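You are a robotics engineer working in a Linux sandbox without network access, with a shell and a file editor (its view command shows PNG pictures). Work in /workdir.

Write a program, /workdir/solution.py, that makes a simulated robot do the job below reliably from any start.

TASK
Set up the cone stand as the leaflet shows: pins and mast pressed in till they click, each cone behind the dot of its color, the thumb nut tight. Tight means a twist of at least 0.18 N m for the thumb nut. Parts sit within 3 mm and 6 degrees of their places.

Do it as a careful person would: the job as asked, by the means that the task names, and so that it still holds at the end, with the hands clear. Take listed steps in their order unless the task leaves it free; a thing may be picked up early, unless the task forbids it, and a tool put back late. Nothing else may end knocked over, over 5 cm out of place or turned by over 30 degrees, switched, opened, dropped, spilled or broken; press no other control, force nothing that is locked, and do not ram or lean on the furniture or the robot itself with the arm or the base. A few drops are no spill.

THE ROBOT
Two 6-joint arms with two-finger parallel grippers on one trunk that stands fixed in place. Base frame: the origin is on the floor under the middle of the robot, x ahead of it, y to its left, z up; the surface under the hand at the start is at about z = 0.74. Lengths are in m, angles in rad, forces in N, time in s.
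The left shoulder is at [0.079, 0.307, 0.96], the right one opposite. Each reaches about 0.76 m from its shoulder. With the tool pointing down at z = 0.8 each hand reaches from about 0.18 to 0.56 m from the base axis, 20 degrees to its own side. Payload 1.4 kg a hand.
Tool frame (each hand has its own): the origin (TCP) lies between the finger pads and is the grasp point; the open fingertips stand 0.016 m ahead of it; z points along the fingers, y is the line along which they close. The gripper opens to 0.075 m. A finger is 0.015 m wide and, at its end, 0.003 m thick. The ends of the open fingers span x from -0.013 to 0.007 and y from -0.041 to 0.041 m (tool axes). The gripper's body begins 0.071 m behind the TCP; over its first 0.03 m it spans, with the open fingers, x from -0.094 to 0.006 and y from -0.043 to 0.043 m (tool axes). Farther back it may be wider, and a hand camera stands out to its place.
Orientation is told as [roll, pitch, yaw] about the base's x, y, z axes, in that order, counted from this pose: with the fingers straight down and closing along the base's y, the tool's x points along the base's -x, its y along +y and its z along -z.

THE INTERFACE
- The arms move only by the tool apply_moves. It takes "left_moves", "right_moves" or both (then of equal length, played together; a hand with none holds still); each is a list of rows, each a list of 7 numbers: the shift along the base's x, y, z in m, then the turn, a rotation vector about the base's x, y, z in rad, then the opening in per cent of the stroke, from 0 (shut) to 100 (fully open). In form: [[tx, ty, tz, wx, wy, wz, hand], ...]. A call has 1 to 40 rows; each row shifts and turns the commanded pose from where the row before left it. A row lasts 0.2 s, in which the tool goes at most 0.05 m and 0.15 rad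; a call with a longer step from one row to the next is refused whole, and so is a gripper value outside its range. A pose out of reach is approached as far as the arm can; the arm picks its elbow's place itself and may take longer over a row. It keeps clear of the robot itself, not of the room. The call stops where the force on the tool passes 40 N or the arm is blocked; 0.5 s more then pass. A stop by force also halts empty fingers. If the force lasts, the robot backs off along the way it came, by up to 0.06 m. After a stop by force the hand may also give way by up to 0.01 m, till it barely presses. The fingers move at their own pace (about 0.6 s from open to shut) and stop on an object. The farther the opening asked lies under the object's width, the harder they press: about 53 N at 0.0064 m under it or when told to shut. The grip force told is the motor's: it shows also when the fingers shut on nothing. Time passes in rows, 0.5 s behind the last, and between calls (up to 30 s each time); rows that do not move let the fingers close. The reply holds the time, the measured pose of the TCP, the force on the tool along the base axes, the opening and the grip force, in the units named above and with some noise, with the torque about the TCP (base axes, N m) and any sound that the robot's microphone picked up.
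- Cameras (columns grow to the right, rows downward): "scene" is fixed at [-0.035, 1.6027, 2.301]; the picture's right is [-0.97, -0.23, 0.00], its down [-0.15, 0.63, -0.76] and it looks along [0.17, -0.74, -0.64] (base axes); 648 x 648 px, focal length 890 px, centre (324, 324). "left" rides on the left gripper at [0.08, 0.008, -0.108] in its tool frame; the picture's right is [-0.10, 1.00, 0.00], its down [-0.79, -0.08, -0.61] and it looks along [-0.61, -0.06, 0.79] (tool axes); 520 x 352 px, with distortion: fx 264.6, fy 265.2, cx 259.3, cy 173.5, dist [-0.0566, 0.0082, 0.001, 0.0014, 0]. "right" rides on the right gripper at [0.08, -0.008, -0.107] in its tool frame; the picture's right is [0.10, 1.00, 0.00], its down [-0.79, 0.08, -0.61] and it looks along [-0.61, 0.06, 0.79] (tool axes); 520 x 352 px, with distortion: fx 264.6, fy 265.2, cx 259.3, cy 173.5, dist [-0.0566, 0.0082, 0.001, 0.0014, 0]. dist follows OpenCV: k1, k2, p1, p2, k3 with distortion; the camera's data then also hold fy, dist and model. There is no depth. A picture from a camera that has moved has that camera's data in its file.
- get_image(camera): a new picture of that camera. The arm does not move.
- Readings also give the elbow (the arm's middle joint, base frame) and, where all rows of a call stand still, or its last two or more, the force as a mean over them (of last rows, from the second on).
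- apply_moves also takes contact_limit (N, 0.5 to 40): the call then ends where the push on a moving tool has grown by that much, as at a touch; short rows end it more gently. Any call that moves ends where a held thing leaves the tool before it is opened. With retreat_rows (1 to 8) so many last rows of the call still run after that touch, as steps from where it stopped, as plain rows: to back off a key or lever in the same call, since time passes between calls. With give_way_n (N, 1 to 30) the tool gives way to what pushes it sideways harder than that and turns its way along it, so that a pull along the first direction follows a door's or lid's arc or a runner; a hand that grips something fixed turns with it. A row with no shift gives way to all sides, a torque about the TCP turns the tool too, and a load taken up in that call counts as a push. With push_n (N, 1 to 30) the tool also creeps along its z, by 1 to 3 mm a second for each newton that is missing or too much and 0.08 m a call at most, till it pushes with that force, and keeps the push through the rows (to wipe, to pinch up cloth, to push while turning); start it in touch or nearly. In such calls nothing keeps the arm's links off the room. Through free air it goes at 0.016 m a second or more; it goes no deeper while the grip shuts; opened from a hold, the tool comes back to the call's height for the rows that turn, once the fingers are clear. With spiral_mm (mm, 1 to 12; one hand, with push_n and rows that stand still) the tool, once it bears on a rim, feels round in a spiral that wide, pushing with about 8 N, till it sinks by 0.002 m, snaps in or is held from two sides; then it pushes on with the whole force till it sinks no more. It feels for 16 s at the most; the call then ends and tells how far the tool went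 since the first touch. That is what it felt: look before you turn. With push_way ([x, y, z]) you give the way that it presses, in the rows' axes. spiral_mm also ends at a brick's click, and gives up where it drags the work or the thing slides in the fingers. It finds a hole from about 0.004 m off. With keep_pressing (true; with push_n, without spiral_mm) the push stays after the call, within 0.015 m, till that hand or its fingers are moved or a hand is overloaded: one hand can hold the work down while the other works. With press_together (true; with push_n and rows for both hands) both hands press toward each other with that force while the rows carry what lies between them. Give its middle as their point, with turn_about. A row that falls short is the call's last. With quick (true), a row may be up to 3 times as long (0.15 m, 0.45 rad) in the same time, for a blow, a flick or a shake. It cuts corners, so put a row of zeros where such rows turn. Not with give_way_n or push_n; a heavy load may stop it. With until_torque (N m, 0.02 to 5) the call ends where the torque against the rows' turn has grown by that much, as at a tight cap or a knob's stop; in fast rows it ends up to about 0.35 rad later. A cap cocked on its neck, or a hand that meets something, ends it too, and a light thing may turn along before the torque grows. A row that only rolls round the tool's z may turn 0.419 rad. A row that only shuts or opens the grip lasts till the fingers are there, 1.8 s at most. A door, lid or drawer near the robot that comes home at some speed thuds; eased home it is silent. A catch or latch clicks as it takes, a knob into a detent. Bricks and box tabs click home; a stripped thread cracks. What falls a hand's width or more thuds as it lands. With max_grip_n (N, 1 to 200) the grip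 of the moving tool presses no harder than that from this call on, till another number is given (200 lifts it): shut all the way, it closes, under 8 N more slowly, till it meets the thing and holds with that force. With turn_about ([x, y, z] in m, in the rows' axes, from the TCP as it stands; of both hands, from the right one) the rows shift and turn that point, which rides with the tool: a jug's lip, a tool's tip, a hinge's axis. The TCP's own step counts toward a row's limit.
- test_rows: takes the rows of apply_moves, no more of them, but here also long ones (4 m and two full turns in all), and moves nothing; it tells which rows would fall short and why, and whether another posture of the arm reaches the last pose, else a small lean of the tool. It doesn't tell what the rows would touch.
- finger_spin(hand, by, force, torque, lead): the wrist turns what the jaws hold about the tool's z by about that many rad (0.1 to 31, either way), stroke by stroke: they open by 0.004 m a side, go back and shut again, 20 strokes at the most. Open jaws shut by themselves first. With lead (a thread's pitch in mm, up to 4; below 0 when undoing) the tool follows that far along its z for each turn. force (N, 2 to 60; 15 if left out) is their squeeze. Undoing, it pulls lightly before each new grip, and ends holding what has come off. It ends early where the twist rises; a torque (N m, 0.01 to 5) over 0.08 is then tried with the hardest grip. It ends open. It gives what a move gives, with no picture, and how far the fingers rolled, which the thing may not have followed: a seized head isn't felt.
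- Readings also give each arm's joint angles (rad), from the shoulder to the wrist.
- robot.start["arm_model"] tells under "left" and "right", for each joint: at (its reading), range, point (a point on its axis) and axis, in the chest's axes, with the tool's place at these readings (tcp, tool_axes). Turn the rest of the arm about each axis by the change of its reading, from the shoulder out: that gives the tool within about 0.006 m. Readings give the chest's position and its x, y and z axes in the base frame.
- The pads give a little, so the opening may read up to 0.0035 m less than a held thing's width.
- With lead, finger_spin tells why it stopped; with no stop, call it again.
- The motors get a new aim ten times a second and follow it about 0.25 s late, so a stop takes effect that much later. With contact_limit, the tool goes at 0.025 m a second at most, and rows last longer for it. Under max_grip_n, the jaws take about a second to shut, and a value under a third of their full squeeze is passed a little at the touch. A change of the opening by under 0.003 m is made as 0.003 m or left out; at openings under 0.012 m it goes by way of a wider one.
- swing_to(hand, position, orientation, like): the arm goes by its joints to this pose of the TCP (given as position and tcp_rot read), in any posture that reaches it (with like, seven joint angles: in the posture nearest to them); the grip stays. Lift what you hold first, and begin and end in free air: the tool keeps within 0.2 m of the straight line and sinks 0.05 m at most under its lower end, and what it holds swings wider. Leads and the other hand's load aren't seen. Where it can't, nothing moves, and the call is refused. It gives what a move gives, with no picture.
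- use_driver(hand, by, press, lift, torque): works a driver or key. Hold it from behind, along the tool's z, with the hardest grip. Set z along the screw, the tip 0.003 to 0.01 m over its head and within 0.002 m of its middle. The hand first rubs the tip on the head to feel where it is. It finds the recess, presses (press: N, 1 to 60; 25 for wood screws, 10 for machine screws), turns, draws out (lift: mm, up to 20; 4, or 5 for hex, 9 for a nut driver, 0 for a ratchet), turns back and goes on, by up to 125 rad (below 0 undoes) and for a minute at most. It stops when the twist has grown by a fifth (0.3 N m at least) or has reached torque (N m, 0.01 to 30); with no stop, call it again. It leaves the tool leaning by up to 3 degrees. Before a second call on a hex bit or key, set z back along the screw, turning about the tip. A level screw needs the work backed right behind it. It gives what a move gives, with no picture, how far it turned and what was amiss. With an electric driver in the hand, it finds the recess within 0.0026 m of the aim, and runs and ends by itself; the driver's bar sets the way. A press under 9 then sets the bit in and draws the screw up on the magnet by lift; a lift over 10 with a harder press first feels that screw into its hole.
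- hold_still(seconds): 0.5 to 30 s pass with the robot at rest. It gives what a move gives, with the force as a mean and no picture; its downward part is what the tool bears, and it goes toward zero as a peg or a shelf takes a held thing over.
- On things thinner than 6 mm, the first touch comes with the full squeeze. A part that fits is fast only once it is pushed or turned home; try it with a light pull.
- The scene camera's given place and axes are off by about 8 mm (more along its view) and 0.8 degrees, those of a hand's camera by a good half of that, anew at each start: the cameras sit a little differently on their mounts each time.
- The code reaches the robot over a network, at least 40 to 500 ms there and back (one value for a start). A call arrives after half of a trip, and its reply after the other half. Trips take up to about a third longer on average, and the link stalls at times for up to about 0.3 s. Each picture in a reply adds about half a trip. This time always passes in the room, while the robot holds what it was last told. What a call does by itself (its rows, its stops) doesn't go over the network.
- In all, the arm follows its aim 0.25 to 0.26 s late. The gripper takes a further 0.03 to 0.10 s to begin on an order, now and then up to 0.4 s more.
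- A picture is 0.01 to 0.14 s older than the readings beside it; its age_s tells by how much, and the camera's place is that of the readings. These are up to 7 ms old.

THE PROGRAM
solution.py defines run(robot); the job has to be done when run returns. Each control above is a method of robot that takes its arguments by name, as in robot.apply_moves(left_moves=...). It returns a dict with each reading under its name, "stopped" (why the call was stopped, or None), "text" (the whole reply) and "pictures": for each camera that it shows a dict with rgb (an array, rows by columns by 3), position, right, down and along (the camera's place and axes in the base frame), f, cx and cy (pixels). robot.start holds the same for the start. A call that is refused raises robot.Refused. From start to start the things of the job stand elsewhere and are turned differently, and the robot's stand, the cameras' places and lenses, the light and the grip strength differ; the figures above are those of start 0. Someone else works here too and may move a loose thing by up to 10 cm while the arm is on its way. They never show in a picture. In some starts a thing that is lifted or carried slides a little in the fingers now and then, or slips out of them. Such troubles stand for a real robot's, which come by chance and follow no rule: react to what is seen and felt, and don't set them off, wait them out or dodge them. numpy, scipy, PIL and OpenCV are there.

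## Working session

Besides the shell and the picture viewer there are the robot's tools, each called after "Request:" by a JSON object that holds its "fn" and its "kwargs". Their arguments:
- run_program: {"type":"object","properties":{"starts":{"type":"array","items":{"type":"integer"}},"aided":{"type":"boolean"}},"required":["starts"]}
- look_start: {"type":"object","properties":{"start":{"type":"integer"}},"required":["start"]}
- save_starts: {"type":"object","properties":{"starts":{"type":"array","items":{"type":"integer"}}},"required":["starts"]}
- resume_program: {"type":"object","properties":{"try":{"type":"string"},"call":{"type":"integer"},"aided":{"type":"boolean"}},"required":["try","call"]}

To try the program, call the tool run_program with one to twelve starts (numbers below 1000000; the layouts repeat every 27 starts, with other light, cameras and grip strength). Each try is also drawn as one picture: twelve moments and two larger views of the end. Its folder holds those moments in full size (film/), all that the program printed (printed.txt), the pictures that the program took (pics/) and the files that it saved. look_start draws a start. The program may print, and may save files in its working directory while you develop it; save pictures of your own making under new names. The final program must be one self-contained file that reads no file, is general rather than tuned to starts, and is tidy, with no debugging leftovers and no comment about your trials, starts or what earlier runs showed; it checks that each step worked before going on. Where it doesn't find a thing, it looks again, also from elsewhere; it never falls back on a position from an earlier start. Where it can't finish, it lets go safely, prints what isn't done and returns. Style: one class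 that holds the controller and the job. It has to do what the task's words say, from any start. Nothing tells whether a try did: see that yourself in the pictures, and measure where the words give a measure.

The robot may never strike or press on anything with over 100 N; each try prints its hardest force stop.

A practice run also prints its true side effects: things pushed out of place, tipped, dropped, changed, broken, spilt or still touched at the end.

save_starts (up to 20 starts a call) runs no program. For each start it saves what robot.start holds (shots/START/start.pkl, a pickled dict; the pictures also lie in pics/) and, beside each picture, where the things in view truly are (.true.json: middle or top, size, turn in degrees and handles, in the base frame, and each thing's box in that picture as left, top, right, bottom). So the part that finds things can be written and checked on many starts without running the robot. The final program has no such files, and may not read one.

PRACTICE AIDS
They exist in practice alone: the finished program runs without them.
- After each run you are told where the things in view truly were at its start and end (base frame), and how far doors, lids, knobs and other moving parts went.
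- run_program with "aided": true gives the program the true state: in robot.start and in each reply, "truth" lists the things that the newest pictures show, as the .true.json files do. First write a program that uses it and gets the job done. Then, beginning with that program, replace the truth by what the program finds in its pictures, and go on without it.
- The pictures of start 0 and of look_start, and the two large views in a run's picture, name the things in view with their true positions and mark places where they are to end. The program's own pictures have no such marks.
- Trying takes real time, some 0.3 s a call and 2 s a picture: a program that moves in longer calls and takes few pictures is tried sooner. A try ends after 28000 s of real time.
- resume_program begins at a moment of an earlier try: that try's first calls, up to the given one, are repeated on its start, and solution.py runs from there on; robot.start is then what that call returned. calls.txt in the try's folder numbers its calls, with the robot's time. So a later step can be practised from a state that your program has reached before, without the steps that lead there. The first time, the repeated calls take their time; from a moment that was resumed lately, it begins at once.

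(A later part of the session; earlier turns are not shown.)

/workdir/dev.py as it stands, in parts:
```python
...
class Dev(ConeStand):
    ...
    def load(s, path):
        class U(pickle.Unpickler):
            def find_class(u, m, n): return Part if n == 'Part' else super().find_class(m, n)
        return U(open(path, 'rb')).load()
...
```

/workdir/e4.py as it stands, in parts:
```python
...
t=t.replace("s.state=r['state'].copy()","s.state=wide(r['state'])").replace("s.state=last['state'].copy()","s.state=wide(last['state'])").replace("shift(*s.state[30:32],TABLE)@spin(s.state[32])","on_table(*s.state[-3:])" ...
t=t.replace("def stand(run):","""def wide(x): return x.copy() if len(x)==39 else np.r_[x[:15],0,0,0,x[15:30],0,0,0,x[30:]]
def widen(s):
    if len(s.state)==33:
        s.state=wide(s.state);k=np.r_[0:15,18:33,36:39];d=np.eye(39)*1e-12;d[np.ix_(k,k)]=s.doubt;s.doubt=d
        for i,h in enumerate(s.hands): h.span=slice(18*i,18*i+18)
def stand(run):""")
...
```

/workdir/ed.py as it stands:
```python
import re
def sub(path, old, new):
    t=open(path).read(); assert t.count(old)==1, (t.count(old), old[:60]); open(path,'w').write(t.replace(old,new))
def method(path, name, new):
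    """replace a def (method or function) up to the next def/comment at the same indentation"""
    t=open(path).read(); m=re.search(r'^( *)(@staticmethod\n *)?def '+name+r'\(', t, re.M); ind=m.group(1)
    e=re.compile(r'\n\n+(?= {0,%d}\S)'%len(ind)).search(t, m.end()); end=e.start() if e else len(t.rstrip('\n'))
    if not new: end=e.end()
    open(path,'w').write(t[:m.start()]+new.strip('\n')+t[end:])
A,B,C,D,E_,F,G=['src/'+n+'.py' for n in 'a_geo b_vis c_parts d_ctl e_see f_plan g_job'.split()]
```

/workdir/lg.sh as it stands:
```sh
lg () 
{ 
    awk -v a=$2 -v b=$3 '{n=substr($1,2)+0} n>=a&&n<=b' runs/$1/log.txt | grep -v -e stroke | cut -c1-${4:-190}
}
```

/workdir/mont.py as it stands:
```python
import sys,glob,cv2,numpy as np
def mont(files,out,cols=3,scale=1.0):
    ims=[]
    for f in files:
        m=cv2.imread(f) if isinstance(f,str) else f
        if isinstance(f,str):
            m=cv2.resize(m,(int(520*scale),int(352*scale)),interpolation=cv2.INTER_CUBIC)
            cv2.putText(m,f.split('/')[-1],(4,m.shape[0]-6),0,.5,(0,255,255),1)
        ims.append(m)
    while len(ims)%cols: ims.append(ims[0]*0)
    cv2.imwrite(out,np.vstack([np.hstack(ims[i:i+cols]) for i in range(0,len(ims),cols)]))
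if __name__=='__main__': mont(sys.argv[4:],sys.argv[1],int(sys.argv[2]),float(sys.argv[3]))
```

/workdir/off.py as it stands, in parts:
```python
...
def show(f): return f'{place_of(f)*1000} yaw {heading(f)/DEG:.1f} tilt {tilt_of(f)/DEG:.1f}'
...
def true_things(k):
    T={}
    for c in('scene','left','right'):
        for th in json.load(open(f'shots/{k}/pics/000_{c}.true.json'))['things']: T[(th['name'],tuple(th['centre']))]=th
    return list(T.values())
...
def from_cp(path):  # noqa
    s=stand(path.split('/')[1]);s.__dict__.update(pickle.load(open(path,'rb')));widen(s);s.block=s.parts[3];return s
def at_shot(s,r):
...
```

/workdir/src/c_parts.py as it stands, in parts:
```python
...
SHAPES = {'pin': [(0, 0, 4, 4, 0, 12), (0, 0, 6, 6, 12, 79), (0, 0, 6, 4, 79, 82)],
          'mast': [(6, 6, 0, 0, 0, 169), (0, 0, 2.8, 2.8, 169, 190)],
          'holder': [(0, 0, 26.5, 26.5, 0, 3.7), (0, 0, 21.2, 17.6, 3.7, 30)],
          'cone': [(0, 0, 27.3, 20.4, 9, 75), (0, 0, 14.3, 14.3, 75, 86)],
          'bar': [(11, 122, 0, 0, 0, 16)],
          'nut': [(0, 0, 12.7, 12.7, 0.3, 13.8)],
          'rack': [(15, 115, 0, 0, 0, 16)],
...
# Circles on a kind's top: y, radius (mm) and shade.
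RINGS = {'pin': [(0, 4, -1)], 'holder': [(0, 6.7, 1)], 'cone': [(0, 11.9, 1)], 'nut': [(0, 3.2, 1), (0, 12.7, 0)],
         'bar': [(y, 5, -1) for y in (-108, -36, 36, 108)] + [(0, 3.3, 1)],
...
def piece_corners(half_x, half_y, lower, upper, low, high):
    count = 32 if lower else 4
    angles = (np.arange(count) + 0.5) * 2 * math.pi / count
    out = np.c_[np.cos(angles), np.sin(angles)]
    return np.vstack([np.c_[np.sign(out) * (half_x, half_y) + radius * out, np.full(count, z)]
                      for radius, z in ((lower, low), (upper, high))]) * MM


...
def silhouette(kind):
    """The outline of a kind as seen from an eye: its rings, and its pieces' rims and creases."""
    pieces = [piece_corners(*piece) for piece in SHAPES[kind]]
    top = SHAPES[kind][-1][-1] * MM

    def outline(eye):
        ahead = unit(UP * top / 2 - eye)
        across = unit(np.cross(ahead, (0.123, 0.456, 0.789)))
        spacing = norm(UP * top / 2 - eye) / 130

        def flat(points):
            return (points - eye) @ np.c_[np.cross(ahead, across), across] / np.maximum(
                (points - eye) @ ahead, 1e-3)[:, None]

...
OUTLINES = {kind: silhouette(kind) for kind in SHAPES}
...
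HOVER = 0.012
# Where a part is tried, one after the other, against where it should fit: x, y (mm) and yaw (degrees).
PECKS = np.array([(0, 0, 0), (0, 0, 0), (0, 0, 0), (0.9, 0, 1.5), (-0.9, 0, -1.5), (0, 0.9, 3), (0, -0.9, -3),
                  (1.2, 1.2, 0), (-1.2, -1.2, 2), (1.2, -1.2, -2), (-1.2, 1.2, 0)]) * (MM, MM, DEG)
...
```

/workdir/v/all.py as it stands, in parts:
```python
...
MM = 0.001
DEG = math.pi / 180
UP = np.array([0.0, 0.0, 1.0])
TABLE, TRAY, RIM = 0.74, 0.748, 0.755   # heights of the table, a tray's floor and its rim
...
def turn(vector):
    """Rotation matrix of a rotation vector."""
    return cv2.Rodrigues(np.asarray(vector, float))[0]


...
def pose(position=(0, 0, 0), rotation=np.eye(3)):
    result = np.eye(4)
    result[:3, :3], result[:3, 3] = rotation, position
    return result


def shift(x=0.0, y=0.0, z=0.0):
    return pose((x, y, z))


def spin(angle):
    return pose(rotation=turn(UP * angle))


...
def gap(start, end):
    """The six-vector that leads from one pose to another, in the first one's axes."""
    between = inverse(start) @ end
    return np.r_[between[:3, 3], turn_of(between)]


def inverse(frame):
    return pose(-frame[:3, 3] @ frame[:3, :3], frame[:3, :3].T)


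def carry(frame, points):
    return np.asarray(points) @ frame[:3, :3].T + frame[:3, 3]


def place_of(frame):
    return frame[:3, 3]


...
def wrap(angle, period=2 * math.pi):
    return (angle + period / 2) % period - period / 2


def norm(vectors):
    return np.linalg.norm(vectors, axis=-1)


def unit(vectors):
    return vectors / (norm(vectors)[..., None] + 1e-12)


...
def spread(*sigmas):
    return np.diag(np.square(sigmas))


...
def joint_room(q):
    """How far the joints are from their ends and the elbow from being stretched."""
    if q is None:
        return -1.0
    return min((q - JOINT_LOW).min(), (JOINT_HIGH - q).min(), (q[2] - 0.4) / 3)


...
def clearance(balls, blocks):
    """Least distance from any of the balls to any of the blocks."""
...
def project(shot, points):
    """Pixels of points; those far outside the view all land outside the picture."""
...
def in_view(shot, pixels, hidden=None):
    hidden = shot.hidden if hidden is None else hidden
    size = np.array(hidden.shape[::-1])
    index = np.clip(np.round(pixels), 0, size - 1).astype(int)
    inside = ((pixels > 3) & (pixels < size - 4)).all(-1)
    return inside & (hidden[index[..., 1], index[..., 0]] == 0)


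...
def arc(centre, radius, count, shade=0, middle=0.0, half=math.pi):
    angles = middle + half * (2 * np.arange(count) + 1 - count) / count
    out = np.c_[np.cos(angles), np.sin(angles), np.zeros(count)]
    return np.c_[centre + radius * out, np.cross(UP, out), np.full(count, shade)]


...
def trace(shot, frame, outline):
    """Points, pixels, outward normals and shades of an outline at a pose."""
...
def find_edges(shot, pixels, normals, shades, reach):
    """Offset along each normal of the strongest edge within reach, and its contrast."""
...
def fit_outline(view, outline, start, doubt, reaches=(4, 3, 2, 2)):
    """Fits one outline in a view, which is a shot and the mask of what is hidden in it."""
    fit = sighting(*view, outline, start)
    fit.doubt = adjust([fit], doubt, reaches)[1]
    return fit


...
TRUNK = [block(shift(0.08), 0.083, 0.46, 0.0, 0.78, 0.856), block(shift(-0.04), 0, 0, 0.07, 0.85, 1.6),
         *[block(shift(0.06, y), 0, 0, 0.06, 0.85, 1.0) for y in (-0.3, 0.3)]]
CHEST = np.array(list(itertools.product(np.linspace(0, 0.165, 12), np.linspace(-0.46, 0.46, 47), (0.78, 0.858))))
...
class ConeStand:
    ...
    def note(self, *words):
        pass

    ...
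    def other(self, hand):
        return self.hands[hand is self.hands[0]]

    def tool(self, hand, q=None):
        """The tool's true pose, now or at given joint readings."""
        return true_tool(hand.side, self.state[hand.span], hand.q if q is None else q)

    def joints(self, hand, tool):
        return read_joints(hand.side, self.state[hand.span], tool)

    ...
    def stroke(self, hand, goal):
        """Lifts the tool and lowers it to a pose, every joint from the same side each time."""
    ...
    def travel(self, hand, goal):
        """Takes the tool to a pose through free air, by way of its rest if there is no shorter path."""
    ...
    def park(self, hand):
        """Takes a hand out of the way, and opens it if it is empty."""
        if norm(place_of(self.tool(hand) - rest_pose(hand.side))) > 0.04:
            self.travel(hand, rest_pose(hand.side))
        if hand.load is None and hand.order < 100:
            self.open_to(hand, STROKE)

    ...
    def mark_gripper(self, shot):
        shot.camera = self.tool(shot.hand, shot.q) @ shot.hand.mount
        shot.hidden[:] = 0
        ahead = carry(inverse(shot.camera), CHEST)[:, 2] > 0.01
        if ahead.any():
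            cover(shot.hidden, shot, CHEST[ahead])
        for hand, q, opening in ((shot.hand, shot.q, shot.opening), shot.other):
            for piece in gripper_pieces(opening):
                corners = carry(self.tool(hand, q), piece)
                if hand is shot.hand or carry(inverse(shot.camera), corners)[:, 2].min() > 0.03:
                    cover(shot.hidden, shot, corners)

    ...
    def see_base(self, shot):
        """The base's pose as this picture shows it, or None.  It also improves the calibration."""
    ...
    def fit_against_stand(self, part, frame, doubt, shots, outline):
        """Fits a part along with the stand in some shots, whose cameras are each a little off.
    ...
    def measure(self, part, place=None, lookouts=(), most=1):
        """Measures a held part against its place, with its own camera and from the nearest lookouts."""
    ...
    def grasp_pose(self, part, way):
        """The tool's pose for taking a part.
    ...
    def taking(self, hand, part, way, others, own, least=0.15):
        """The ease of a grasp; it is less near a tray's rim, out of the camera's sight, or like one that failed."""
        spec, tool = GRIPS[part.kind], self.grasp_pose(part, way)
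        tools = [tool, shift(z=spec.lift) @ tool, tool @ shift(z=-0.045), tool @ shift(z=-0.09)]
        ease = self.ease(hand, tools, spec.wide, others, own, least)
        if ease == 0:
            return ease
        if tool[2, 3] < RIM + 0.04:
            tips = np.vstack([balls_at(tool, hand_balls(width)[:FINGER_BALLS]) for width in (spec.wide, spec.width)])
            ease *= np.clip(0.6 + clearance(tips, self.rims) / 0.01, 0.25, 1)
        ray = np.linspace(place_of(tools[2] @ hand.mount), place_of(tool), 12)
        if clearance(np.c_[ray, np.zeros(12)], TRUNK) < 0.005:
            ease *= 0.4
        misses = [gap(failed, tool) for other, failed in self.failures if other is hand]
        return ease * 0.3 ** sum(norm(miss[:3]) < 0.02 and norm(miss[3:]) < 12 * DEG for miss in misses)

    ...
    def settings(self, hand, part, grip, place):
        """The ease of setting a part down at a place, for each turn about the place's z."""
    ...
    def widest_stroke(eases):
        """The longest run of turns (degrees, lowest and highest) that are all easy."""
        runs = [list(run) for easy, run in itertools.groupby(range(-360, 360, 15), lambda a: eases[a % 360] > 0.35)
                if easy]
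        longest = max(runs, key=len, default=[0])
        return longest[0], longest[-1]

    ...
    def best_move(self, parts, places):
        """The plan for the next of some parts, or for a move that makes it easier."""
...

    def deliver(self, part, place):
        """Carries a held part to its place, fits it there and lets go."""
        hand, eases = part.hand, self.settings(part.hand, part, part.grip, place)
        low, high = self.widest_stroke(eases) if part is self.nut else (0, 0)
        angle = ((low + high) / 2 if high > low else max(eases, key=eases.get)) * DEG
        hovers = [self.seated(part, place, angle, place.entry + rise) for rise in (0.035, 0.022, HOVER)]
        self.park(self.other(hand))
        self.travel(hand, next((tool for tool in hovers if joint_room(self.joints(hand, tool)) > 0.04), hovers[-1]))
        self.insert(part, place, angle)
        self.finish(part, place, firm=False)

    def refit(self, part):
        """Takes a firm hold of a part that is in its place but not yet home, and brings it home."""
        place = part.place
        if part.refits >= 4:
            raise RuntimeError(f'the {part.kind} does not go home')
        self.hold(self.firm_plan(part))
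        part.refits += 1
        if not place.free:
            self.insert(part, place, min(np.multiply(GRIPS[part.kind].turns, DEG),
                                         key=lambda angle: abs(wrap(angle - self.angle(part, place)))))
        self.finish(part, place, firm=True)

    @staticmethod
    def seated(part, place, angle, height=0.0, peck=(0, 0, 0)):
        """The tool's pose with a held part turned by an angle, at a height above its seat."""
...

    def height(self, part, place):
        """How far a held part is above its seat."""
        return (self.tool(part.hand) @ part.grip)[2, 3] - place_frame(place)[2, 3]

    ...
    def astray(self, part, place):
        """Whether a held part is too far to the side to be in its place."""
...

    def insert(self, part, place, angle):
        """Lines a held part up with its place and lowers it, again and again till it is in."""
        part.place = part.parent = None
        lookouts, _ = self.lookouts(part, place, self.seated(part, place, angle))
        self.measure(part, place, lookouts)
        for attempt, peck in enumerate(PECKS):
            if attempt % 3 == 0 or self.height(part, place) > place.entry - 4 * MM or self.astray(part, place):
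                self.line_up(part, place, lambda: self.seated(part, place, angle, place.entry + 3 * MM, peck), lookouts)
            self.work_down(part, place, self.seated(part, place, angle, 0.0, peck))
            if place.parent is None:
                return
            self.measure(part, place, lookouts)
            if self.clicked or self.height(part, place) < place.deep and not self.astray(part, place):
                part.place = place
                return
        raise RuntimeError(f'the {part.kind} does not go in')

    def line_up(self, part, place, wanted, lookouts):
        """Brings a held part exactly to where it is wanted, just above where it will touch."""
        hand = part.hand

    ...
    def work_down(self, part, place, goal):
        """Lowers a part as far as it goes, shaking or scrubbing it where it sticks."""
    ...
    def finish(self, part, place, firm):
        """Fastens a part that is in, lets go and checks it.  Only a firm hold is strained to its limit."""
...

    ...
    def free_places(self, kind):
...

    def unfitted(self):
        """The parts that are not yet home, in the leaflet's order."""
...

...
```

View /workdir/v/a.png

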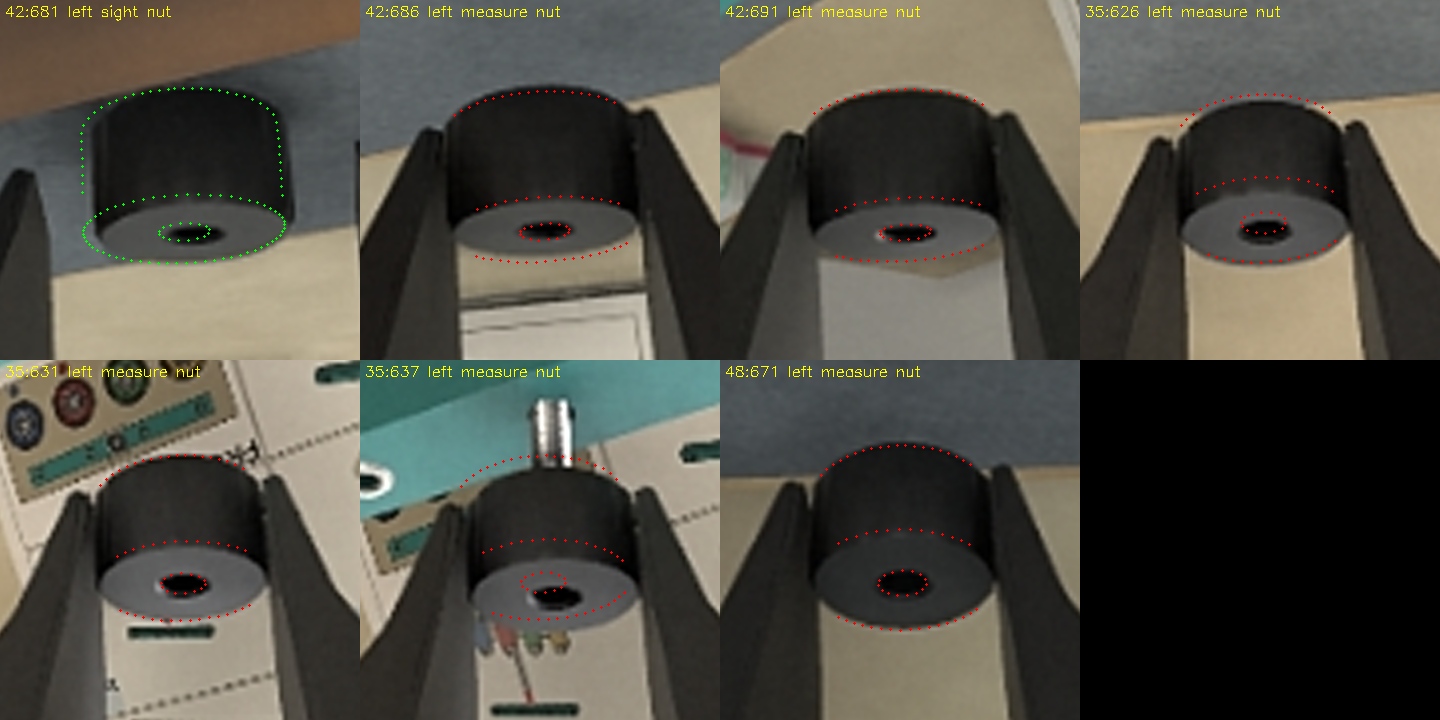

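```bash
cd /workdir && cat > t43.py <<'EOF'
from off import *
import off
from scipy.optimize import least_squares
print([t for t in true_things(0) if 'nut' in t['name']][0])
data=[]
for run in sorted(glob.glob('runs/030_*')):
    L=load(run[5:])['shots'];s=from_cp(sorted(glob.glob(run+'/cp_*'))[-1]);bt=None;k=0
    for r in L:
        b=[t for t in r['truth'] or () if 'stand base' in t['name']]
        if b: bt=shift(*b[0]['centre'][:2],TABLE)@spin((b[0]['yaw']+90)*DEG)
        if r['tag']!='measure nut': continue
        held=[d for d in r['parts'] if d['hand']][0]
        if held['hand']!=r['hand']: continue
        k+=1
        if k not in(2,3,4): continue
        sh=at_shot(s,r);f=s.tool(sh.hand)@s.nut.grip;t=[t for t in r['truth'] if 'nut' in t['name']][0]
        s.see_base(sh);s.mark_gripper(sh);f=s.tool(sh.hand)@s.nut.grip
        fit=s.fit_against_stand(s.nut,f,spread(*[.002]*3,*[.03]*3),[sh],OUTLINES['nut']);f=fit.frame
        mid=carry(s.base.frame@inverse(bt),t['centre']);ray=unit(place_of(f)-place_of(sh.camera));d=(mid-carry(f,UP*.007))@ray
        f=pose(ray*d)@f;sh.hidden=cv2.erode(sh.hidden,np.ones((3,3),np.uint8));data.append((run[14:],sh,f,d))
def arcs(p,eye):
    Rb,z0,r,z1,h=p*MM;a=math.atan2(eye[1],eye[0])
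    return [arc(UP*z0,Rb,14,1,a,1.0),arc(UP*z1,r,14,-1,a,1.0),arc(UP*z1,r,14,0,a+math.pi,1.0),arc(UP*z1,h,12,1)]
p=np.array([12.5,.3,12.2,14,3.2])
for it in range(3):
    obs=[]
    for name,sh,f,d in data:
        fit=fit_outline((sh,sh.hidden),lambda e:np.vstack(arcs(p,e)),f,f[:3,:3].T.shape and block_diag(f[:3,:3].T@sh.camera[:3,:3]@spread(.002,.002,.0002)@sh.camera[:3,:3].T@f[:3,:3],spread(.03,.03,.001)))
        pts,px,n,sd=trace(sh,fit.frame,lambda e:np.vstack(arcs(p,e)));o,c=find_edges(sh,px,n,sd,2);v=in_view(sh,px)&(c>.06)
        obs.append((sh,fit.frame,px+o[:,None]*n,n,v))
    def res(x):
        out=[]
        for k,(sh,f,g,n,v) in enumerate(obs):
            y=x[5+4*k:9+4*k];eye=carry(inverse(f),place_of(sh.camera));f2=pose(sh.camera[:3,:2]@y[:2]*MM)@f@pose(rotation=turn((y[2]*DEG,y[3]*DEG,0)))
            out+=[(((project(sh,carry(f2,np.vstack(arcs(x[:5],eye))[:,:3]))-g)*n).sum(1))[v],y[2:]*.1]
        return np.r_[np.concatenate(out),(x[3]-14)*3]
    r=least_squares(res,np.r_[p,np.zeros(4*len(obs))],loss='soft_l1',f_scale=.3);p=r.x[:5];print(p.round(2).tolist(),r.fun.std())
print([(n,round(d*1000,1)) for n,_,_,d in data])
EOF
python3 t43.py
```

```text
{'name': 'thumb nut', 'centre': [0.511, 0.17, 0.755], 'size': [0.026, 0.025, 0.015], 'yaw': -86.0, 'tilt': 0, 'foot_top_z': [0.748, 0.763], 'box': [506, 180, 529, 197]}
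[11.61, -0.98, 11.85, 14.01, 3.47] 0.4712384200786958
[11.59, -1.1, 11.87, 13.99, 3.5] 0.3941520358068884
[11.59, -1.1, 11.87, 13.99, 3.51] 0.42274740679216033
[('27', np.float64(8.5)), ('27', np.float64(6.5)), ('27', np.float64(4.5)), ('28', np.float64(8.8)), ('28', np.float64(5.2)), ('28', np.float64(4.8)), ('30', np.float64(7.4)), ('30', np.float64(1.0)), ('30', np.float64(0.7)), ('33', np.float64(0.6)), ('33', np.float64(2.3)), ('33', np.float64(1.0)), ('35', np.float64(3.9)), ('35', np.float64(4.0)), ('35', np.float64(3.3)), ('40', np.float64(4.1)), ('40', np.float64(1.9)), ('40', np.float64(1.8)), ('42', np.float64(9.4)), ('42', np.float64(7.6)), ('42', np.float64(7.2)), ('46', np.float64(4.9)), ('46', np.float64(3.6)), ('46', np.float64(2.4)), ('48', np.float64(2.6)), ('48', np.float64(2.1)), ('48', np.float64(0.9))]
```

```bash
cd /workdir && python3 - <<'EOF'
from ed import *
sub(C,"'nut': [(0, 3.2, 1), (0, 12.7, 0)],","'nut': [(0, 3.5, 1), (0, 11.85, 0)],")
sub(C,"'nut': [(0, 0, 12.7, 12.7, 0.3, 13.8)],","'nut': [(0, 0, 11.8, 11.8, 0, 15)],")
sub(C,"""    top = SHAPES[kind][-1][-1] * MM

""","""    if kind == 'nut':    # it is wider between its chamfers
        pieces = [np.vstack(pieces + [piece_corners(0, 0, 12.6, 12.6, 1.2, 13.8)])]
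    top = SHAPES[kind][-1][-1] * MM

""")
EOF
python3 t42.py '030_*' nut 5
```

```text
27 -0.5 0.3 0.2 10/9 | -0.5 0.3 -0.1 10/10 | -0.3 -0.1 0.4 10/10 | 0.8 0.2 -0.6 10/9
28 0.2 -0.4 -0.1 9/8 | 0.7 0.3 0.0 10/9 | 0.7 -0.1 0.2 10/8 | -0.1 0.3 -0.7 10/9
30 0.1 0.4 0.2 10/9 | 0.0 -0.5 -0.1 9/8 | -0.0 0.2 0.3 10/8 | 0.3 0.0 -0.6 10/9
33 0.2 0.1 0.0 10/10 | -0.3 0.9 -0.0 10/9 | -0.3 0.3 -0.7 10/10 | 0.0 0.3 -0.8 10/9
35 -0.5 -0.2 -0.4 8 | -0.5 -0.6 -0.1 9 | -0.4 0.3 -0.1 9 | -0.0 -0.3 -0.4 9 | -0.2 -0.6 -0.2 9
40 0.4 0.6 -0.1 9/10 | 0.4 1.1 -0.5 10/10 | 0.1 0.5 -0.6 10/10
42 0.1 0.6 0.5 9 | 0.3 -0.3 0.3 10/9 | 0.2 0.3 0.3 9 | 0.3 0.2 -0.3 9 | -0.1 0.7 -0.3 10/9
46 0.4 -0.1 0.3 9/9 | -0.0 0.1 0.3 10/9 | 0.1 -0.0 -0.5 9/9
48 -0.8 0.1 0.3 9 | -0.6 -0.1 -0.1 9 | -0.5 0.0 -0.5 9
```

```bash
cd /workdir && cat > e14.py <<'EOF'
from ed import *
method(G,'deliver','''
    def deliver(self, part, place):
        """Carries a held part to its place, fits it there and lets go."""
        hand = part.hand
        self.park(self.other(hand))
        angle = self.best_turn(part, place)
        hovers = [self.seated(part, place, angle, place.entry + rise) for rise in (0.035, 0.022, HOVER)]
        self.travel(hand, next((tool for tool in hovers if joint_room(self.joints(hand, tool)) > 0.04), hovers[-1]))
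        self.insert(part, place, angle)
        self.finish(part, place, firm=False)

    def best_turn(self, part, place):
        """The angle at which a held part goes to its place with the most room and in the best view."""
        eases, turns = self.settings(part.hand, part, part.grip, place), []
        low, high = self.widest_stroke(eases) if part is self.nut else (0, 0)
        if high > low:
            return (low + high) / 2 * DEG
        for angle in sorted(eases, key=eases.get, reverse=True):
            if eases[angle] > 0.75 * max(eases.values()) and all(abs(wrap(angle - other, 360)) > 40 for other in turns):
                turns.append(angle)
        if len(turns) < 2 or not place.lookouts:
            return max(eases, key=eases.get) * DEG
        return DEG * max(turns[:3], key=lambda angle: eases[angle] + self.lookouts(
            part, place, self.seated(part, place, angle * DEG))[1])
''')
method(G,'insert','''
    def insert(self, part, place, angle):
        """Lines a held part up with its place and lowers it, again and again till it is in."""
        part.place = part.parent = None
        lookouts, _ = self.lookouts(part, place, self.seated(part, place, angle))
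        self.measure(part, place, lookouts)
        for attempt, peck in enumerate(PECKS):
            if attempt % 3 == 0 or self.astray(part, place):
                self.line_up(part, place, angle, peck, lookouts)
            elif self.height(part, place) > place.entry - 4 * MM:
                self.hover(part, place, angle, peck)
            self.work_down(part, place, self.seated(part, place, angle, 0.0, peck))
            if place.parent is None:
                return
            self.measure(part, place, lookouts)
            if self.clicked or self.height(part, place) < place.deep and not self.astray(part, place):
                part.place = place
                return
        raise RuntimeError(f'the {part.kind} does not go in')
''')
method(G,'line_up','''
    def misfit(self, part, place, angle, peck):
        """How far a held part is from hovering just above where it will touch; up to 1 is near enough."""
        miss = gap(self.seated(part, place, angle, place.entry + 3 * MM, peck) @ part.grip, self.tool(part.hand) @ part.grip)
        return max(norm(miss[:2]) / place.slack, abs(miss[2]) / (3 * MM), norm(miss[3:]) / (1.5 * DEG))

    def hover(self, part, place, angle, peck):
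        """Brings a held part, by the readings, to just above where it will touch."""
        hand, wanted = part.hand, self.seated(part, place, angle, place.entry + 3 * MM, peck)
        if norm(gap(wanted, self.tool(hand))[:2]) > 0.03 and self.height(part, place) > place.entry:
            self.travel(hand, shift(z=HOVER) @ wanted)
        for again in range(4):
            self.stroke(hand, wanted)
            self.note('    stroke', gap(wanted @ part.grip, self.tool(hand) @ part.grip) * ((1000,) * 3 + (57,) * 3), 'sag', hand.sag * 1000, 'lag', hand.lag * 1000)
            if self.misfit(part, place, angle, peck) < 1 + again / 4:
                return

    def line_up(self, part, place, angle, peck, lookouts):
        """Brings a held part, by sight, to just above where it will touch."""
        for attempt in range(4):
            self.hover(part, place, angle, peck)
            self.measure(part, place, lookouts, 2)
            if self.misfit(part, place, angle, peck) < 1.8 + attempt / 3:
                return
''')
t=open(C).read();i=t.index('PECKS = ');j=t.index('\n\n\n',i)
open(C,'w').write(t[:i]+'''PECKS = [np.array([0.6 * MM * k ** 0.5 * math.cos(2.4 * k), 0.6 * MM * k ** 0.5 * math.sin(2.4 * k),
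                   2.5 * DEG * math.sin(1.1 * k)]) for k in (0, 0, *range(19))]'''+t[j:])
sub(C,"x, y (mm) and yaw (degrees).\nPECKS","x, y and yaw on a widening spiral.\nPECKS")
EOF
python3 e14.py; (python3 t42.py '030_*' mast 5; python3 t42.py '030_*' bar 4) > v/o1.txt & python3 t42.py '030_*' pin 6; python3 t42.py '030_*' holder 4;  wait; cat v/o1.txt
```

```text
27 -0.4 0.5 0.7 9/10 | -0.3 0.3 0.4 10/9 | -1.1 0.2 -0.1 9/8 | -0.9 -0.1 -0.3 8/6 | -0.4 0.8 1.2 7/9 | -0.2 0.9 0.9 9/9
28 0.9 -0.3 0.5 9/10 | 0.2 -0.3 -0.0 9/8 | 0.5 0.3 -0.1 10/9 | 0.1 -0.3 0.3 9/9 | 0.3 -0.2 -0.1 9/9 | 0.0 -0.4 -0.0 9/9
30 -0.4 0.3 1.1 8/10 | -0.2 -0.2 0.4 9/9 | 0.2 -0.4 0.2 9/9 | 0.4 0.3 -0.1 9/10 | 0.2 -0.1 0.5 8/7 | 0.1 0.1 0.0 9/9
31 -0.6 1.4 0.4 8/7 | -0.0 0.4 0.9 8/9 | -0.3 1.2 0.4 8/9 | -0.1 0.5 0.4 9/9 | 0.1 0.3 -0.1 8/7 | 0.4 0.2 0.7 10/10
32 0.5 -0.5 0.1 9/8 | 0.2 -0.3 0.9 9/9 | -0.3 -0.2 0.7 8/7 | 0.2 -0.3 0.8 9/10 | 0.2 0.1 0.5 10/9 | 0.2 0.2 0.7 10/10
33 0.1 0.6 1.0 9/8 | -0.9 0.6 1.1 8/9 | -0.4 -0.2 0.2 8/8 | -0.4 0.1 0.5 10/10 | -0.1 -0.1 0.5 10/9 | 0.2 -0.0 0.4 8/7
35 -0.1 0.5 0.4 9/8 | 0.0 -0.0 1.0 9/10 | 0.2 -0.4 0.8 9/10 | -0.1 0.5 0.5 9/9 | -0.0 -0.6 -0.3 8/7 | -0.2 0.4 -0.1 9/10
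40 0.7 0.4 0.9 9/9 | 0.6 0.4 0.9 9/8 | 0.6 -0.3 0.2 8/7 | -0.3 1.0 0.4 8/10 | 0.0 -0.0 0.6 9/10 | 0.2 0.2 0.3 8/10
42 1.4 0.4 0.8 9/8 | 0.9 0.4 -0.2 9/7 | 1.7 -0.4 -0.4 9/7 | 1.5 0.0 -0.5 9/6 | -0.5 -0.1 1.0 9/10 | 0.7 -0.1 0.5 10/9
46 -0.2 2.0 1.1 10/7 | 0.0 0.4 1.0 9/8 | 0.2 0.7 -0.0 9/8 | 0.1 0.9 0.4 9/8 | -0.4 0.8 0.3 7/6 | -0.8 0.3 0.8 9/10
48 -0.9 0.5 0.1 10/5 | -0.8 -0.3 0.7 9/9 | -0.5 -0.3 0.1 8/7 | -1.4 1.1 1.1 7/10 | -1.0 0.3 0.2 9/9 | -0.9 0.7 1.0 9/9
53 -0.1 0.4 0.3 10/6 | -0.5 0.4 -0.2 10/8 | -0.1 0.8 0.0 9/8 | -0.7 0.6 0.7 9/8 | 0.1 0.5 -0.0 9/8 | -0.4 0.3 0.3 9/9
27 0.2 0.0 -0.3 7/10 | -0.3 0.8 -0.5 9/10 | -0.5 0.4 -0.5 8/7 | 0.2 0.0 -0.3 9/9
28 0.3 0.4 -0.0 8/10 | 0.1 0.1 0.3 9/9 | 0.5 0.1 -0.0 6/8 | 0.4 0.1 -0.2 10/9
30 -0.4 0.0 -0.4 9/9 | -0.1 0.4 -0.5 10/9 | 0.1 -0.5 -0.2 9/7 | -0.3 0.3 -0.8 10/9
31 -0.1 0.3 -0.0 10/9 | 0.1 0.9 -0.7 9/9 | 0.2 0.8 0.1 10/7 | 0.4 0.6 0.4 10/8
32 0.4 -0.4 -0.7 7/8 | 0.1 -0.0 -0.1 9/8 | 0.4 -0.1 -0.3 7/7 | -0.1 0.2 -0.4 8/10
33 0.6 -0.1 -0.9 10/9 | 0.3 0.1 -0.3 10/9 | 0.4 0.3 -0.3 10/7 | -0.5 0.2 -0.3 7/8
35 0.0 0.2 -0.2 8/9 | 0.4 -0.1 0.2 9/9 | -0.2 0.3 -0.0 9/9 | 0.1 -0.2 -0.2 7/8
40 0.7 0.7 -0.7 7/10 | 0.3 -0.1 -0.8 9/10 | -0.1 0.1 -0.1 10/10 | 0.0 -0.0 -0.4 7/7
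42 0.6 -0.8 -0.6 10/9 | 0.4 -0.4 -0.4 9/9 | 0.6 -0.3 -0.4 10/9 | 0.1 -0.2 -0.4 10/7
46 -0.1 -0.2 -0.9 8/10 | -0.1 0.3 -1.0 10/10 | -0.1 -0.2 -0.4 8/7 | -0.0 -0.6 -0.6 7/9
48 -0.1 0.4 -0.6 10/10 | -0.9 0.2 -0.5 8/9 | -0.0 -0.4 -0.7 10/7 | -0.9 0.4 -0.6 10/9
53 -0.5 0.8 -0.0 9/8 | -0.5 0.4 -0.4 9/8 | 0.4 0.7 -0.6 10/7 | -0.1 0.5 0.1 9/8
27 -0.4 -0.4 1.3 9/9 | -0.8 -1.2 0.6 10/9/8 | -0.7 -1.3 0.9 9/9/8 | -0.7 -1.4 0.7 10/9/8 | -1.1 -1.1 -1.4 8/9/8
28 -1.3 0.0 2.0 10/9 | 0.1 0.7 -0.4 9/9/9 | 0.0 -1.3 0.2 9/10/9 | 0.3 -0.8 -0.0 9/8
30 -0.3 0.4 0.8 10/10 | 0.1 0.9 0.6 10/8/9 | -0.2 0.9 0.3 9/10/9 | 0.5 0.3 -1.3 10/8/9 | -0.0 1.0 0.3 8/8
33 -0.6 -0.2 0.9 10/9 | 0.1 -0.3 -1.0 10/9/8 | 0.9 0.1 0.3 8/8
35 0.1 -1.0 0.4 10/9 | 0.5 -0.5 0.6 10/9/9 | 1.1 -0.4 -0.7 8/8
40 -0.9 0.9 1.5 10/10 | -0.6 1.0 0.2 10/10/10 | -0.3 1.5 1.2 10/10/10 | -0.2 -0.5 -0.4 9/10
42 0.3 0.6 0.5 10/9 | 0.5 0.7 1.3 10/9/9 | 0.3 -0.1 -1.8 9/10/10 | 1.3 1.5 0.7 9/9
46 -0.7 0.9 0.2 9/10 | -0.3 0.3 -0.6 9/9/10 | 0.4 1.8 -1.9 10/9/10 | -0.0 0.8 0.6 10/10/10 | -0.3 0.1 -1.4 9/9/10
48 -0.1 0.6 0.3 10/10 | -0.4 -0.4 1.2 9/9/10 | -0.4 -0.2 0.4 9/10/10 | -0.1 -0.0 0.4 9/9
53 -2.4 -0.6 -2.9 9/6 | 0.5 0.1 0.1 10/9/7 | 0.5 -0.7 -1.1 8/9/6 | 0.4 -0.9 -1.1 9/9/8 | -0.9 -0.2 1.2 8/9/6
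27 -1.9 0.2 -1.4 9/9 | 0.2 0.6 -0.4 8/9/9 | 0.3 -0.0 0.2 9/8/9 | 0.1 -0.7 -0.2 8/9
28 0.4 1.5 0.4 10/9 | 0.4 -0.3 -0.4 8/8/9 | 0.3 -0.1 -0.8 8/8
30 2.2 0.6 -0.6 9/9 | 0.3 0.7 0.2 9/9/9 | -0.4 -0.2 0.2 8/8
33 1.9 1.4 -1.3 10/8 | 1.0 0.9 -0.9 9/8/9 | 0.7 0.2 -0.3 7/9/8 | 1.7 0.3 -1.3 9/7
35 1.9 1.1 -1.3 9/9 | 0.4 -0.1 0.1 8/9/9 | 0.2 -0.4 -0.2 9/8/9 | 1.2 -0.4 0.4 8/8
40 -0.5 1.8 -1.7 10/9 | 0.0 2.0 0.0 8/9/9 | -0.1 1.1 0.2 9/8/9 | 0.3 0.4 0.0 9/9/9
42 -1.7 1.1 -1.7 9/9 | 0.9 0.0 -0.6 9/9/8 | 0.8 0.3 -0.2 9/8/8 | 0.4 -0.4 0.9 8/8
46 1.5 0.9 -0.2 9/8 | -0.0 0.0 -0.7 9/7/9 | -0.3 -0.4 -0.0 7/9/9 | 0.5 0.3 -0.1 8/8
48 1.6 -2.0 -3.4 10/9 | -0.0 -1.2 -0.2 8/9/9 | 0.5 0.7 -1.1 9/3/9 | 0.7 1.8 -1.9 2/8/9
53 0.3 0.1 -0.7 8/9
```

```bash
cd /workdir && sed -i 's/s.block=s.parts\[3\];return s/s.block=s.parts[3];s.failures=getattr(s,"failures",[]);return s/' off.py && cat > t44.py <<'EOF'
from off import *
for path in sys.argv[1:]:
    s=from_cp(sorted(glob.glob('runs/'+path+'*'))[0]);kind=s.unfitted()[0].kind;parts=[p for p in s.unfitted() if p.kind==kind];out=[]
    for k in range(5):
        t=time.time();plan=s.best_move(parts,s.free_places(kind));w=plan.way
        if not w: out.append('none');break
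        out.append(f'{plan.part.kind} {plan.hand.name[0]} az{w.azimuth/DEG:.0f} l{w.lean/DEG:.0f} f{w.follow} r{w.roll/DEG:.0f} p{w.past*1000:.0f} e{plan.ease:.2f} {"ground" if plan.place.parent is None else ""} {time.time()-t:.0f}s')
        s.failures.append((plan.hand,s.grasp_pose(plan.part,w)))
    print(path,show(plan.part.frame),*out,sep='\n   ')
EOF
ls runs/030_start53/cp_1[4-6]* runs/030_start32/cp_08*; python3 t44.py 030_start31/cp_08 030_start32/cp_08 030_start53/cp_08 030_start53/cp_14 ; MASK=1 python3 vw.py "030_start31:[290,292,337,339] 030_start32:[347,349]" 1 0 0 3
```

```text
runs/030_start32/cp_08_holder.pkl
runs/030_start53/cp_14_bar.pkl
030_start31/cp_08
   [211.9 333.8 744. ] yaw -90.4 tilt 9.6
   holder l az60 l3 f0 r0 p0 e0.02  3s
   holder l az60 l3 f0 r0 p0 e0.01  3s
   holder l az60 l3 f0 r0 p0 e0.00  3s
   holder l az60 l3 f0 r0 p0 e0.00  3s
   holder l az60 l3 f0 r0 p0 e0.00  3s
030_start32/cp_08
   [217.3 396.1 744. ] yaw -89.8 tilt 11.0
   holder l az60 l3 f0 r0 p0 e0.05  3s
   holder l az90 l3 f0 r0 p0 e0.05  3s
   holder l az75 l3 f0 r0 p0 e0.03  3s
   holder l az105 l3 f0 r0 p0 e0.03  3s
   holder l az60 l3 f0 r0 p0 e0.02  3s
030_start53/cp_08
   [221.2 290.4 744.5] yaw -90.1 tilt 13.1
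   holder r az225 l54 f0.5 r0 p-9 e0.06 ground 3s
   holder r az210 l54 f1 r17 p-9 e0.03 ground 3s
   holder r az225 l54 f0.5 r0 p-9 e0.02 ground 3s
   holder r az210 l54 f1 r17 p-9 e0.01 ground 3s
   holder r az225 l54 f0.5 r0 p-9 e0.00 ground 3s
030_start53/cp_14
   [ 212.5 -275.2  743.9] yaw 6.8 tilt 11.8
   bar r az270 l5 f1 r-17 p90 e0.02 ground 1s
   bar r az270 l-8 f1 r-17 p90 e0.01 ground 1s
   bar r az270 l5 f1 r-17 p90 e0.00 ground 1s
   bar r az270 l-8 f1 r-17 p90 e0.00 ground 1s
   bar r az270 l5 f1 r-17 p90 e0.00 ground 1s
```

View /workdir/v/a.png

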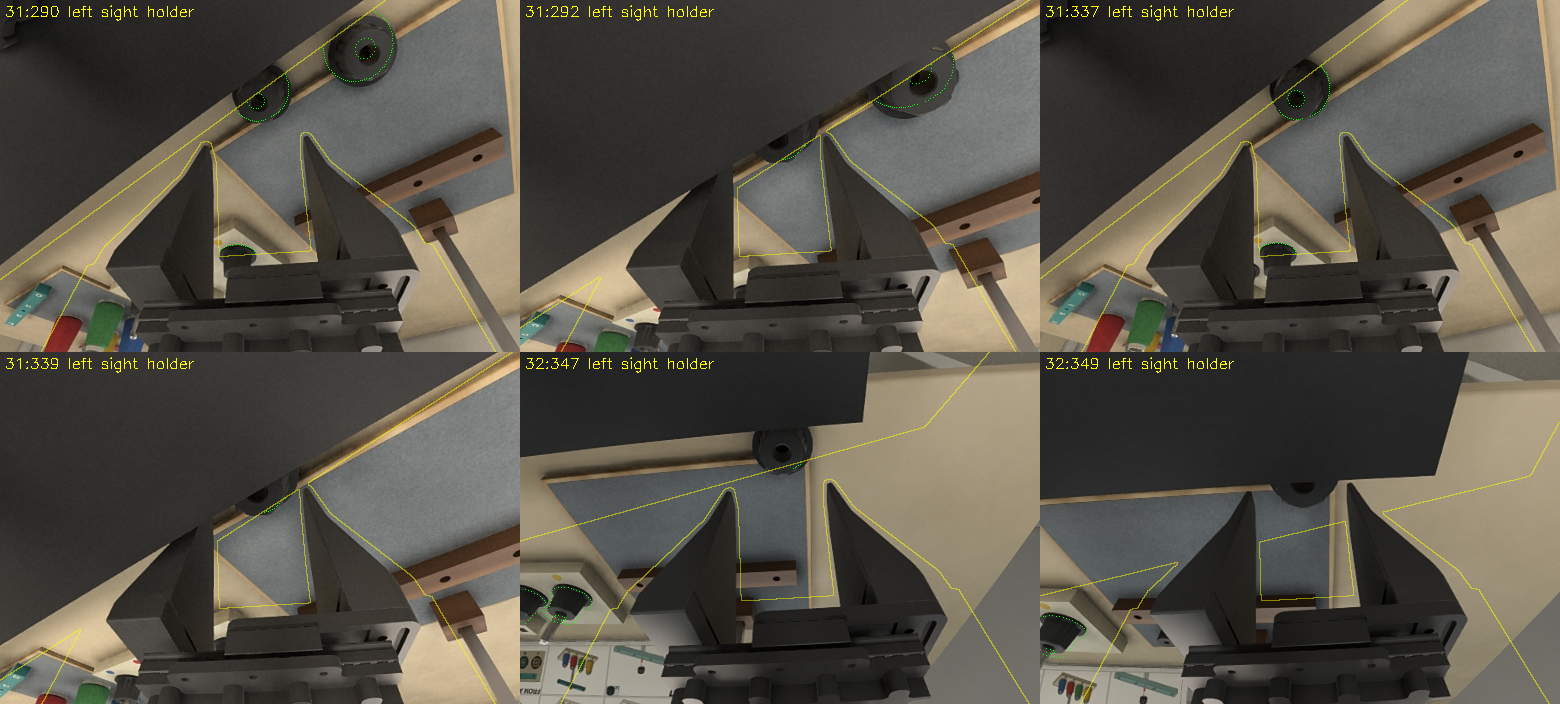

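```bash
cd /workdir && python3 - <<'EOF'
from ed import *
sub(D,'''        ahead = carry(inverse(shot.camera), CHEST)[:, 2] > 0.01
''','''        chest = carry(inverse(shot.camera), CHEST)
        ahead = abs(chest[:, :2]).max(1) < 1.6 * chest[:, 2]
''')
sub(F,'''        ray = np.linspace(place_of(tools[2] @ hand.mount), place_of(tool), 12)
        if clearance(np.c_[ray, np.zeros(12)], TRUNK) < 0.005:
            ease *= 0.4
''','''        for start, loss in ((tools[2], 0.8), (tools[3], 0.4)) if tool[0, 3] < 0.3 else ():
            if clearance(np.linspace([*place_of(start @ hand.mount), 0], [*place_of(tool), 0], 16), TRUNK) < 0.003:
                ease *= loss
''')
EOF
. lg.sh; lg 030_start53 753 820 170; python3 t44.py 030_start31/cp_08 030_start32/cp_08 030_start53/cp_08 030_start53/cp_14 ; MASK=1 python3 vw.py "030_start32:[347,349] 030_start53:[757,759,805,807,809,814]" 1 0 0 3
```

```text
[753 t1578] confirm mast [0.77, 0.79] [-1.9  0.6  1.   0.5  0.1  0.3]
[753 t1578]   placed True ERR [-0.1 -0.   0. ] tilt 0.0/0
[753 t1578] checkpoint 14_bar call 753 cpu 319
[753 t1578] GRASP bar  right az 90 lean 23 follow 1 roll 17 past 0 ease 0.15 [ 212.5 -275.2  743.9] yaw 6.8 tilt 11.8
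[757 t1592]   fit sight bar 0.92 d [4.9 0.8 2.1] z 746.0 tilt 15.1
[759 t1595]   fit sight bar 0.94 d [1.2 1.3 0.7] z 746.7 tilt 15.5
[760 t1597]    >> right hand out of reach, approached as far as the arm can: row 2 (row 2: the arm would meet the robot's body; short by 0.005 m and 0.0 rad)
[760 t1597] TROUBLE RuntimeError('the right arm was stopped (out of reach)') ['fit_next:2241', 'take:1881', 'hold:1873', 'grasp:2390', 'grasp:1856', 'slide:1090', 'follow
[760 t1597] recover
[769 t1614] GRASP bar  right az 90 lean 23 follow 1 roll 17 past 0 ease 0.12 [ 218.5 -273.1  746.7] yaw 6.7 tilt 15.5
[773 t1627]   fit sight bar 0.92 d [-1.3 -0.1 -0.5] z 746.2 tilt 14.4
[775 t1629]   fit sight bar 0.94 d [1.6 0.1 0.6] z 746.8 tilt 15.1
[776 t1632]    >> right hand out of reach, approached as far as the arm can: row 4 (row 4: the arm would meet the robot's body; short by 0.006 m and 0.0 rad)
[776 t1632] TROUBLE RuntimeError('the right arm was stopped (out of reach)') ['fit_next:2241', 'take:1881', 'hold:1873', 'grasp:2390', 'grasp:1856', 'slide:1090', 'follow
[776 t1632] recover
[785 t1649] GRASP bar  right az 90 lean 23 follow 1 roll 17 past 0 ease 0.13 [ 218.8 -273.   746.8] yaw 6.6 tilt 15.1
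[789 t1661]   fit sight bar 0.91 d [-1.5 -0.4 -0.8] z 745.9 tilt 15.0
[791 t1664]   fit sight bar 0.95 d [0.8 0.5 0.8] z 746.7 tilt 15.2
[792 t1666]    >> right hand out of reach, approached as far as the arm can: row 3 (row 3: the arm would meet the robot's body; short by 0.007 m and 0.0 rad)
[792 t1666] TROUBLE RuntimeError('the right arm was stopped (out of reach)') ['fit_next:2241', 'take:1881', 'hold:1873', 'grasp:2390', 'grasp:1856', 'slide:1090', 'follow
[792 t1666] recover
[801 t1683] GRASP bar  right az 90 lean 23 follow 1 roll 17 past 0 ease 0.12 [ 218.  -273.   746.7] yaw 6.8 tilt 15.2
[805 t1695]   fit sight bar 0.91 d [-1.4 -0.5 -0.5] z 746.2 tilt 14.0
[807 t1698]   fit sight bar 0.94 d [2.6 0.4 1.1] z 747.3 tilt 15.0
[809 t1700]   fit sight bar 0.93 d [0.8 0.1 0.2] z 747.5 tilt 15.4
[811 t1704]   shut 24.4
[813 t1705] measure bar [0.93] marks 78/80 grip [-0.7 -1.2 -1.6  1.4  3.5 -0.6]
[813 t1705] DELIVER bar mast [459.2 -27.9 923. ] yaw 3.8 tilt 0.0
[815 t1712]   shown [np.int64(79), np.int64(262)] 262
[815 t1712]   lookouts [array([-63.4, 338.5, 106.1]), array([-324.8,  114.4,  106.1])]
[818 t1717] measure bar [0.81, 0.89] marks 84/99 grip [ 0.  -1.   1.8 -0.1 -4.5  0.2]
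[818 t1717]     at [-1.8  2.3 55.3] ERR [ 0.3  0.1 -0.7] tilt 5.0/4
030_start31/cp_08
   [211.9 333.8 744. ] yaw -90.4 tilt 9.6
   holder l az60 l3 f0 r0 p0 e0.06  3s
   holder l az60 l3 f0 r0 p0 e0.02  3s
   holder l az60 l3 f0 r0 p0 e0.01  3s
   holder l az60 l3 f0 r0 p0 e0.00  4s
   holder l az60 l3 f0 r0 p0 e0.00  4s
030_start32/cp_08
   [217.3 396.1 744. ] yaw -89.8 tilt 11.0
   holder l az90 l3 f0 r0 p0 e0.09  3s
   holder l az75 l3 f0 r0 p0 e0.08  5s
   holder l az105 l3 f0 r0 p0 e0.06  3s
   holder l az60 l3 f0 r0 p0 e0.05  3s
   holder l az90 l3 f0 r0 p0 e0.03  3s
030_start53/cp_08
   [221.2 290.4 744.5] yaw -90.1 tilt 13.1
   holder r az225 l54 f0.5 r0 p-9 e0.06 ground 3s
   holder r az210 l54 f1 r17 p-9 e0.03 ground 3s
   holder r az225 l54 f0.5 r0 p-9 e0.02 ground 3s
   holder r az210 l54 f1 r17 p-9 e0.01 ground 3s
   holder r az225 l54 f0.5 r0 p-9 e0.00 ground 3s
030_start53/cp_14
   [ 212.5 -275.2  743.9] yaw 6.8 tilt 11.8
   bar r az270 l5 f1 r-17 p90 e0.02 ground 1s
   bar r az270 l-8 f1 r-17 p90 e0.01 ground 1s
   bar r az270 l5 f1 r-17 p90 e0.00 ground 1s
   bar r az270 l-8 f1 r-17 p90 e0.00 ground 1s
   bar r az270 l5 f1 r-17 p90 e0.00 ground 1s
```

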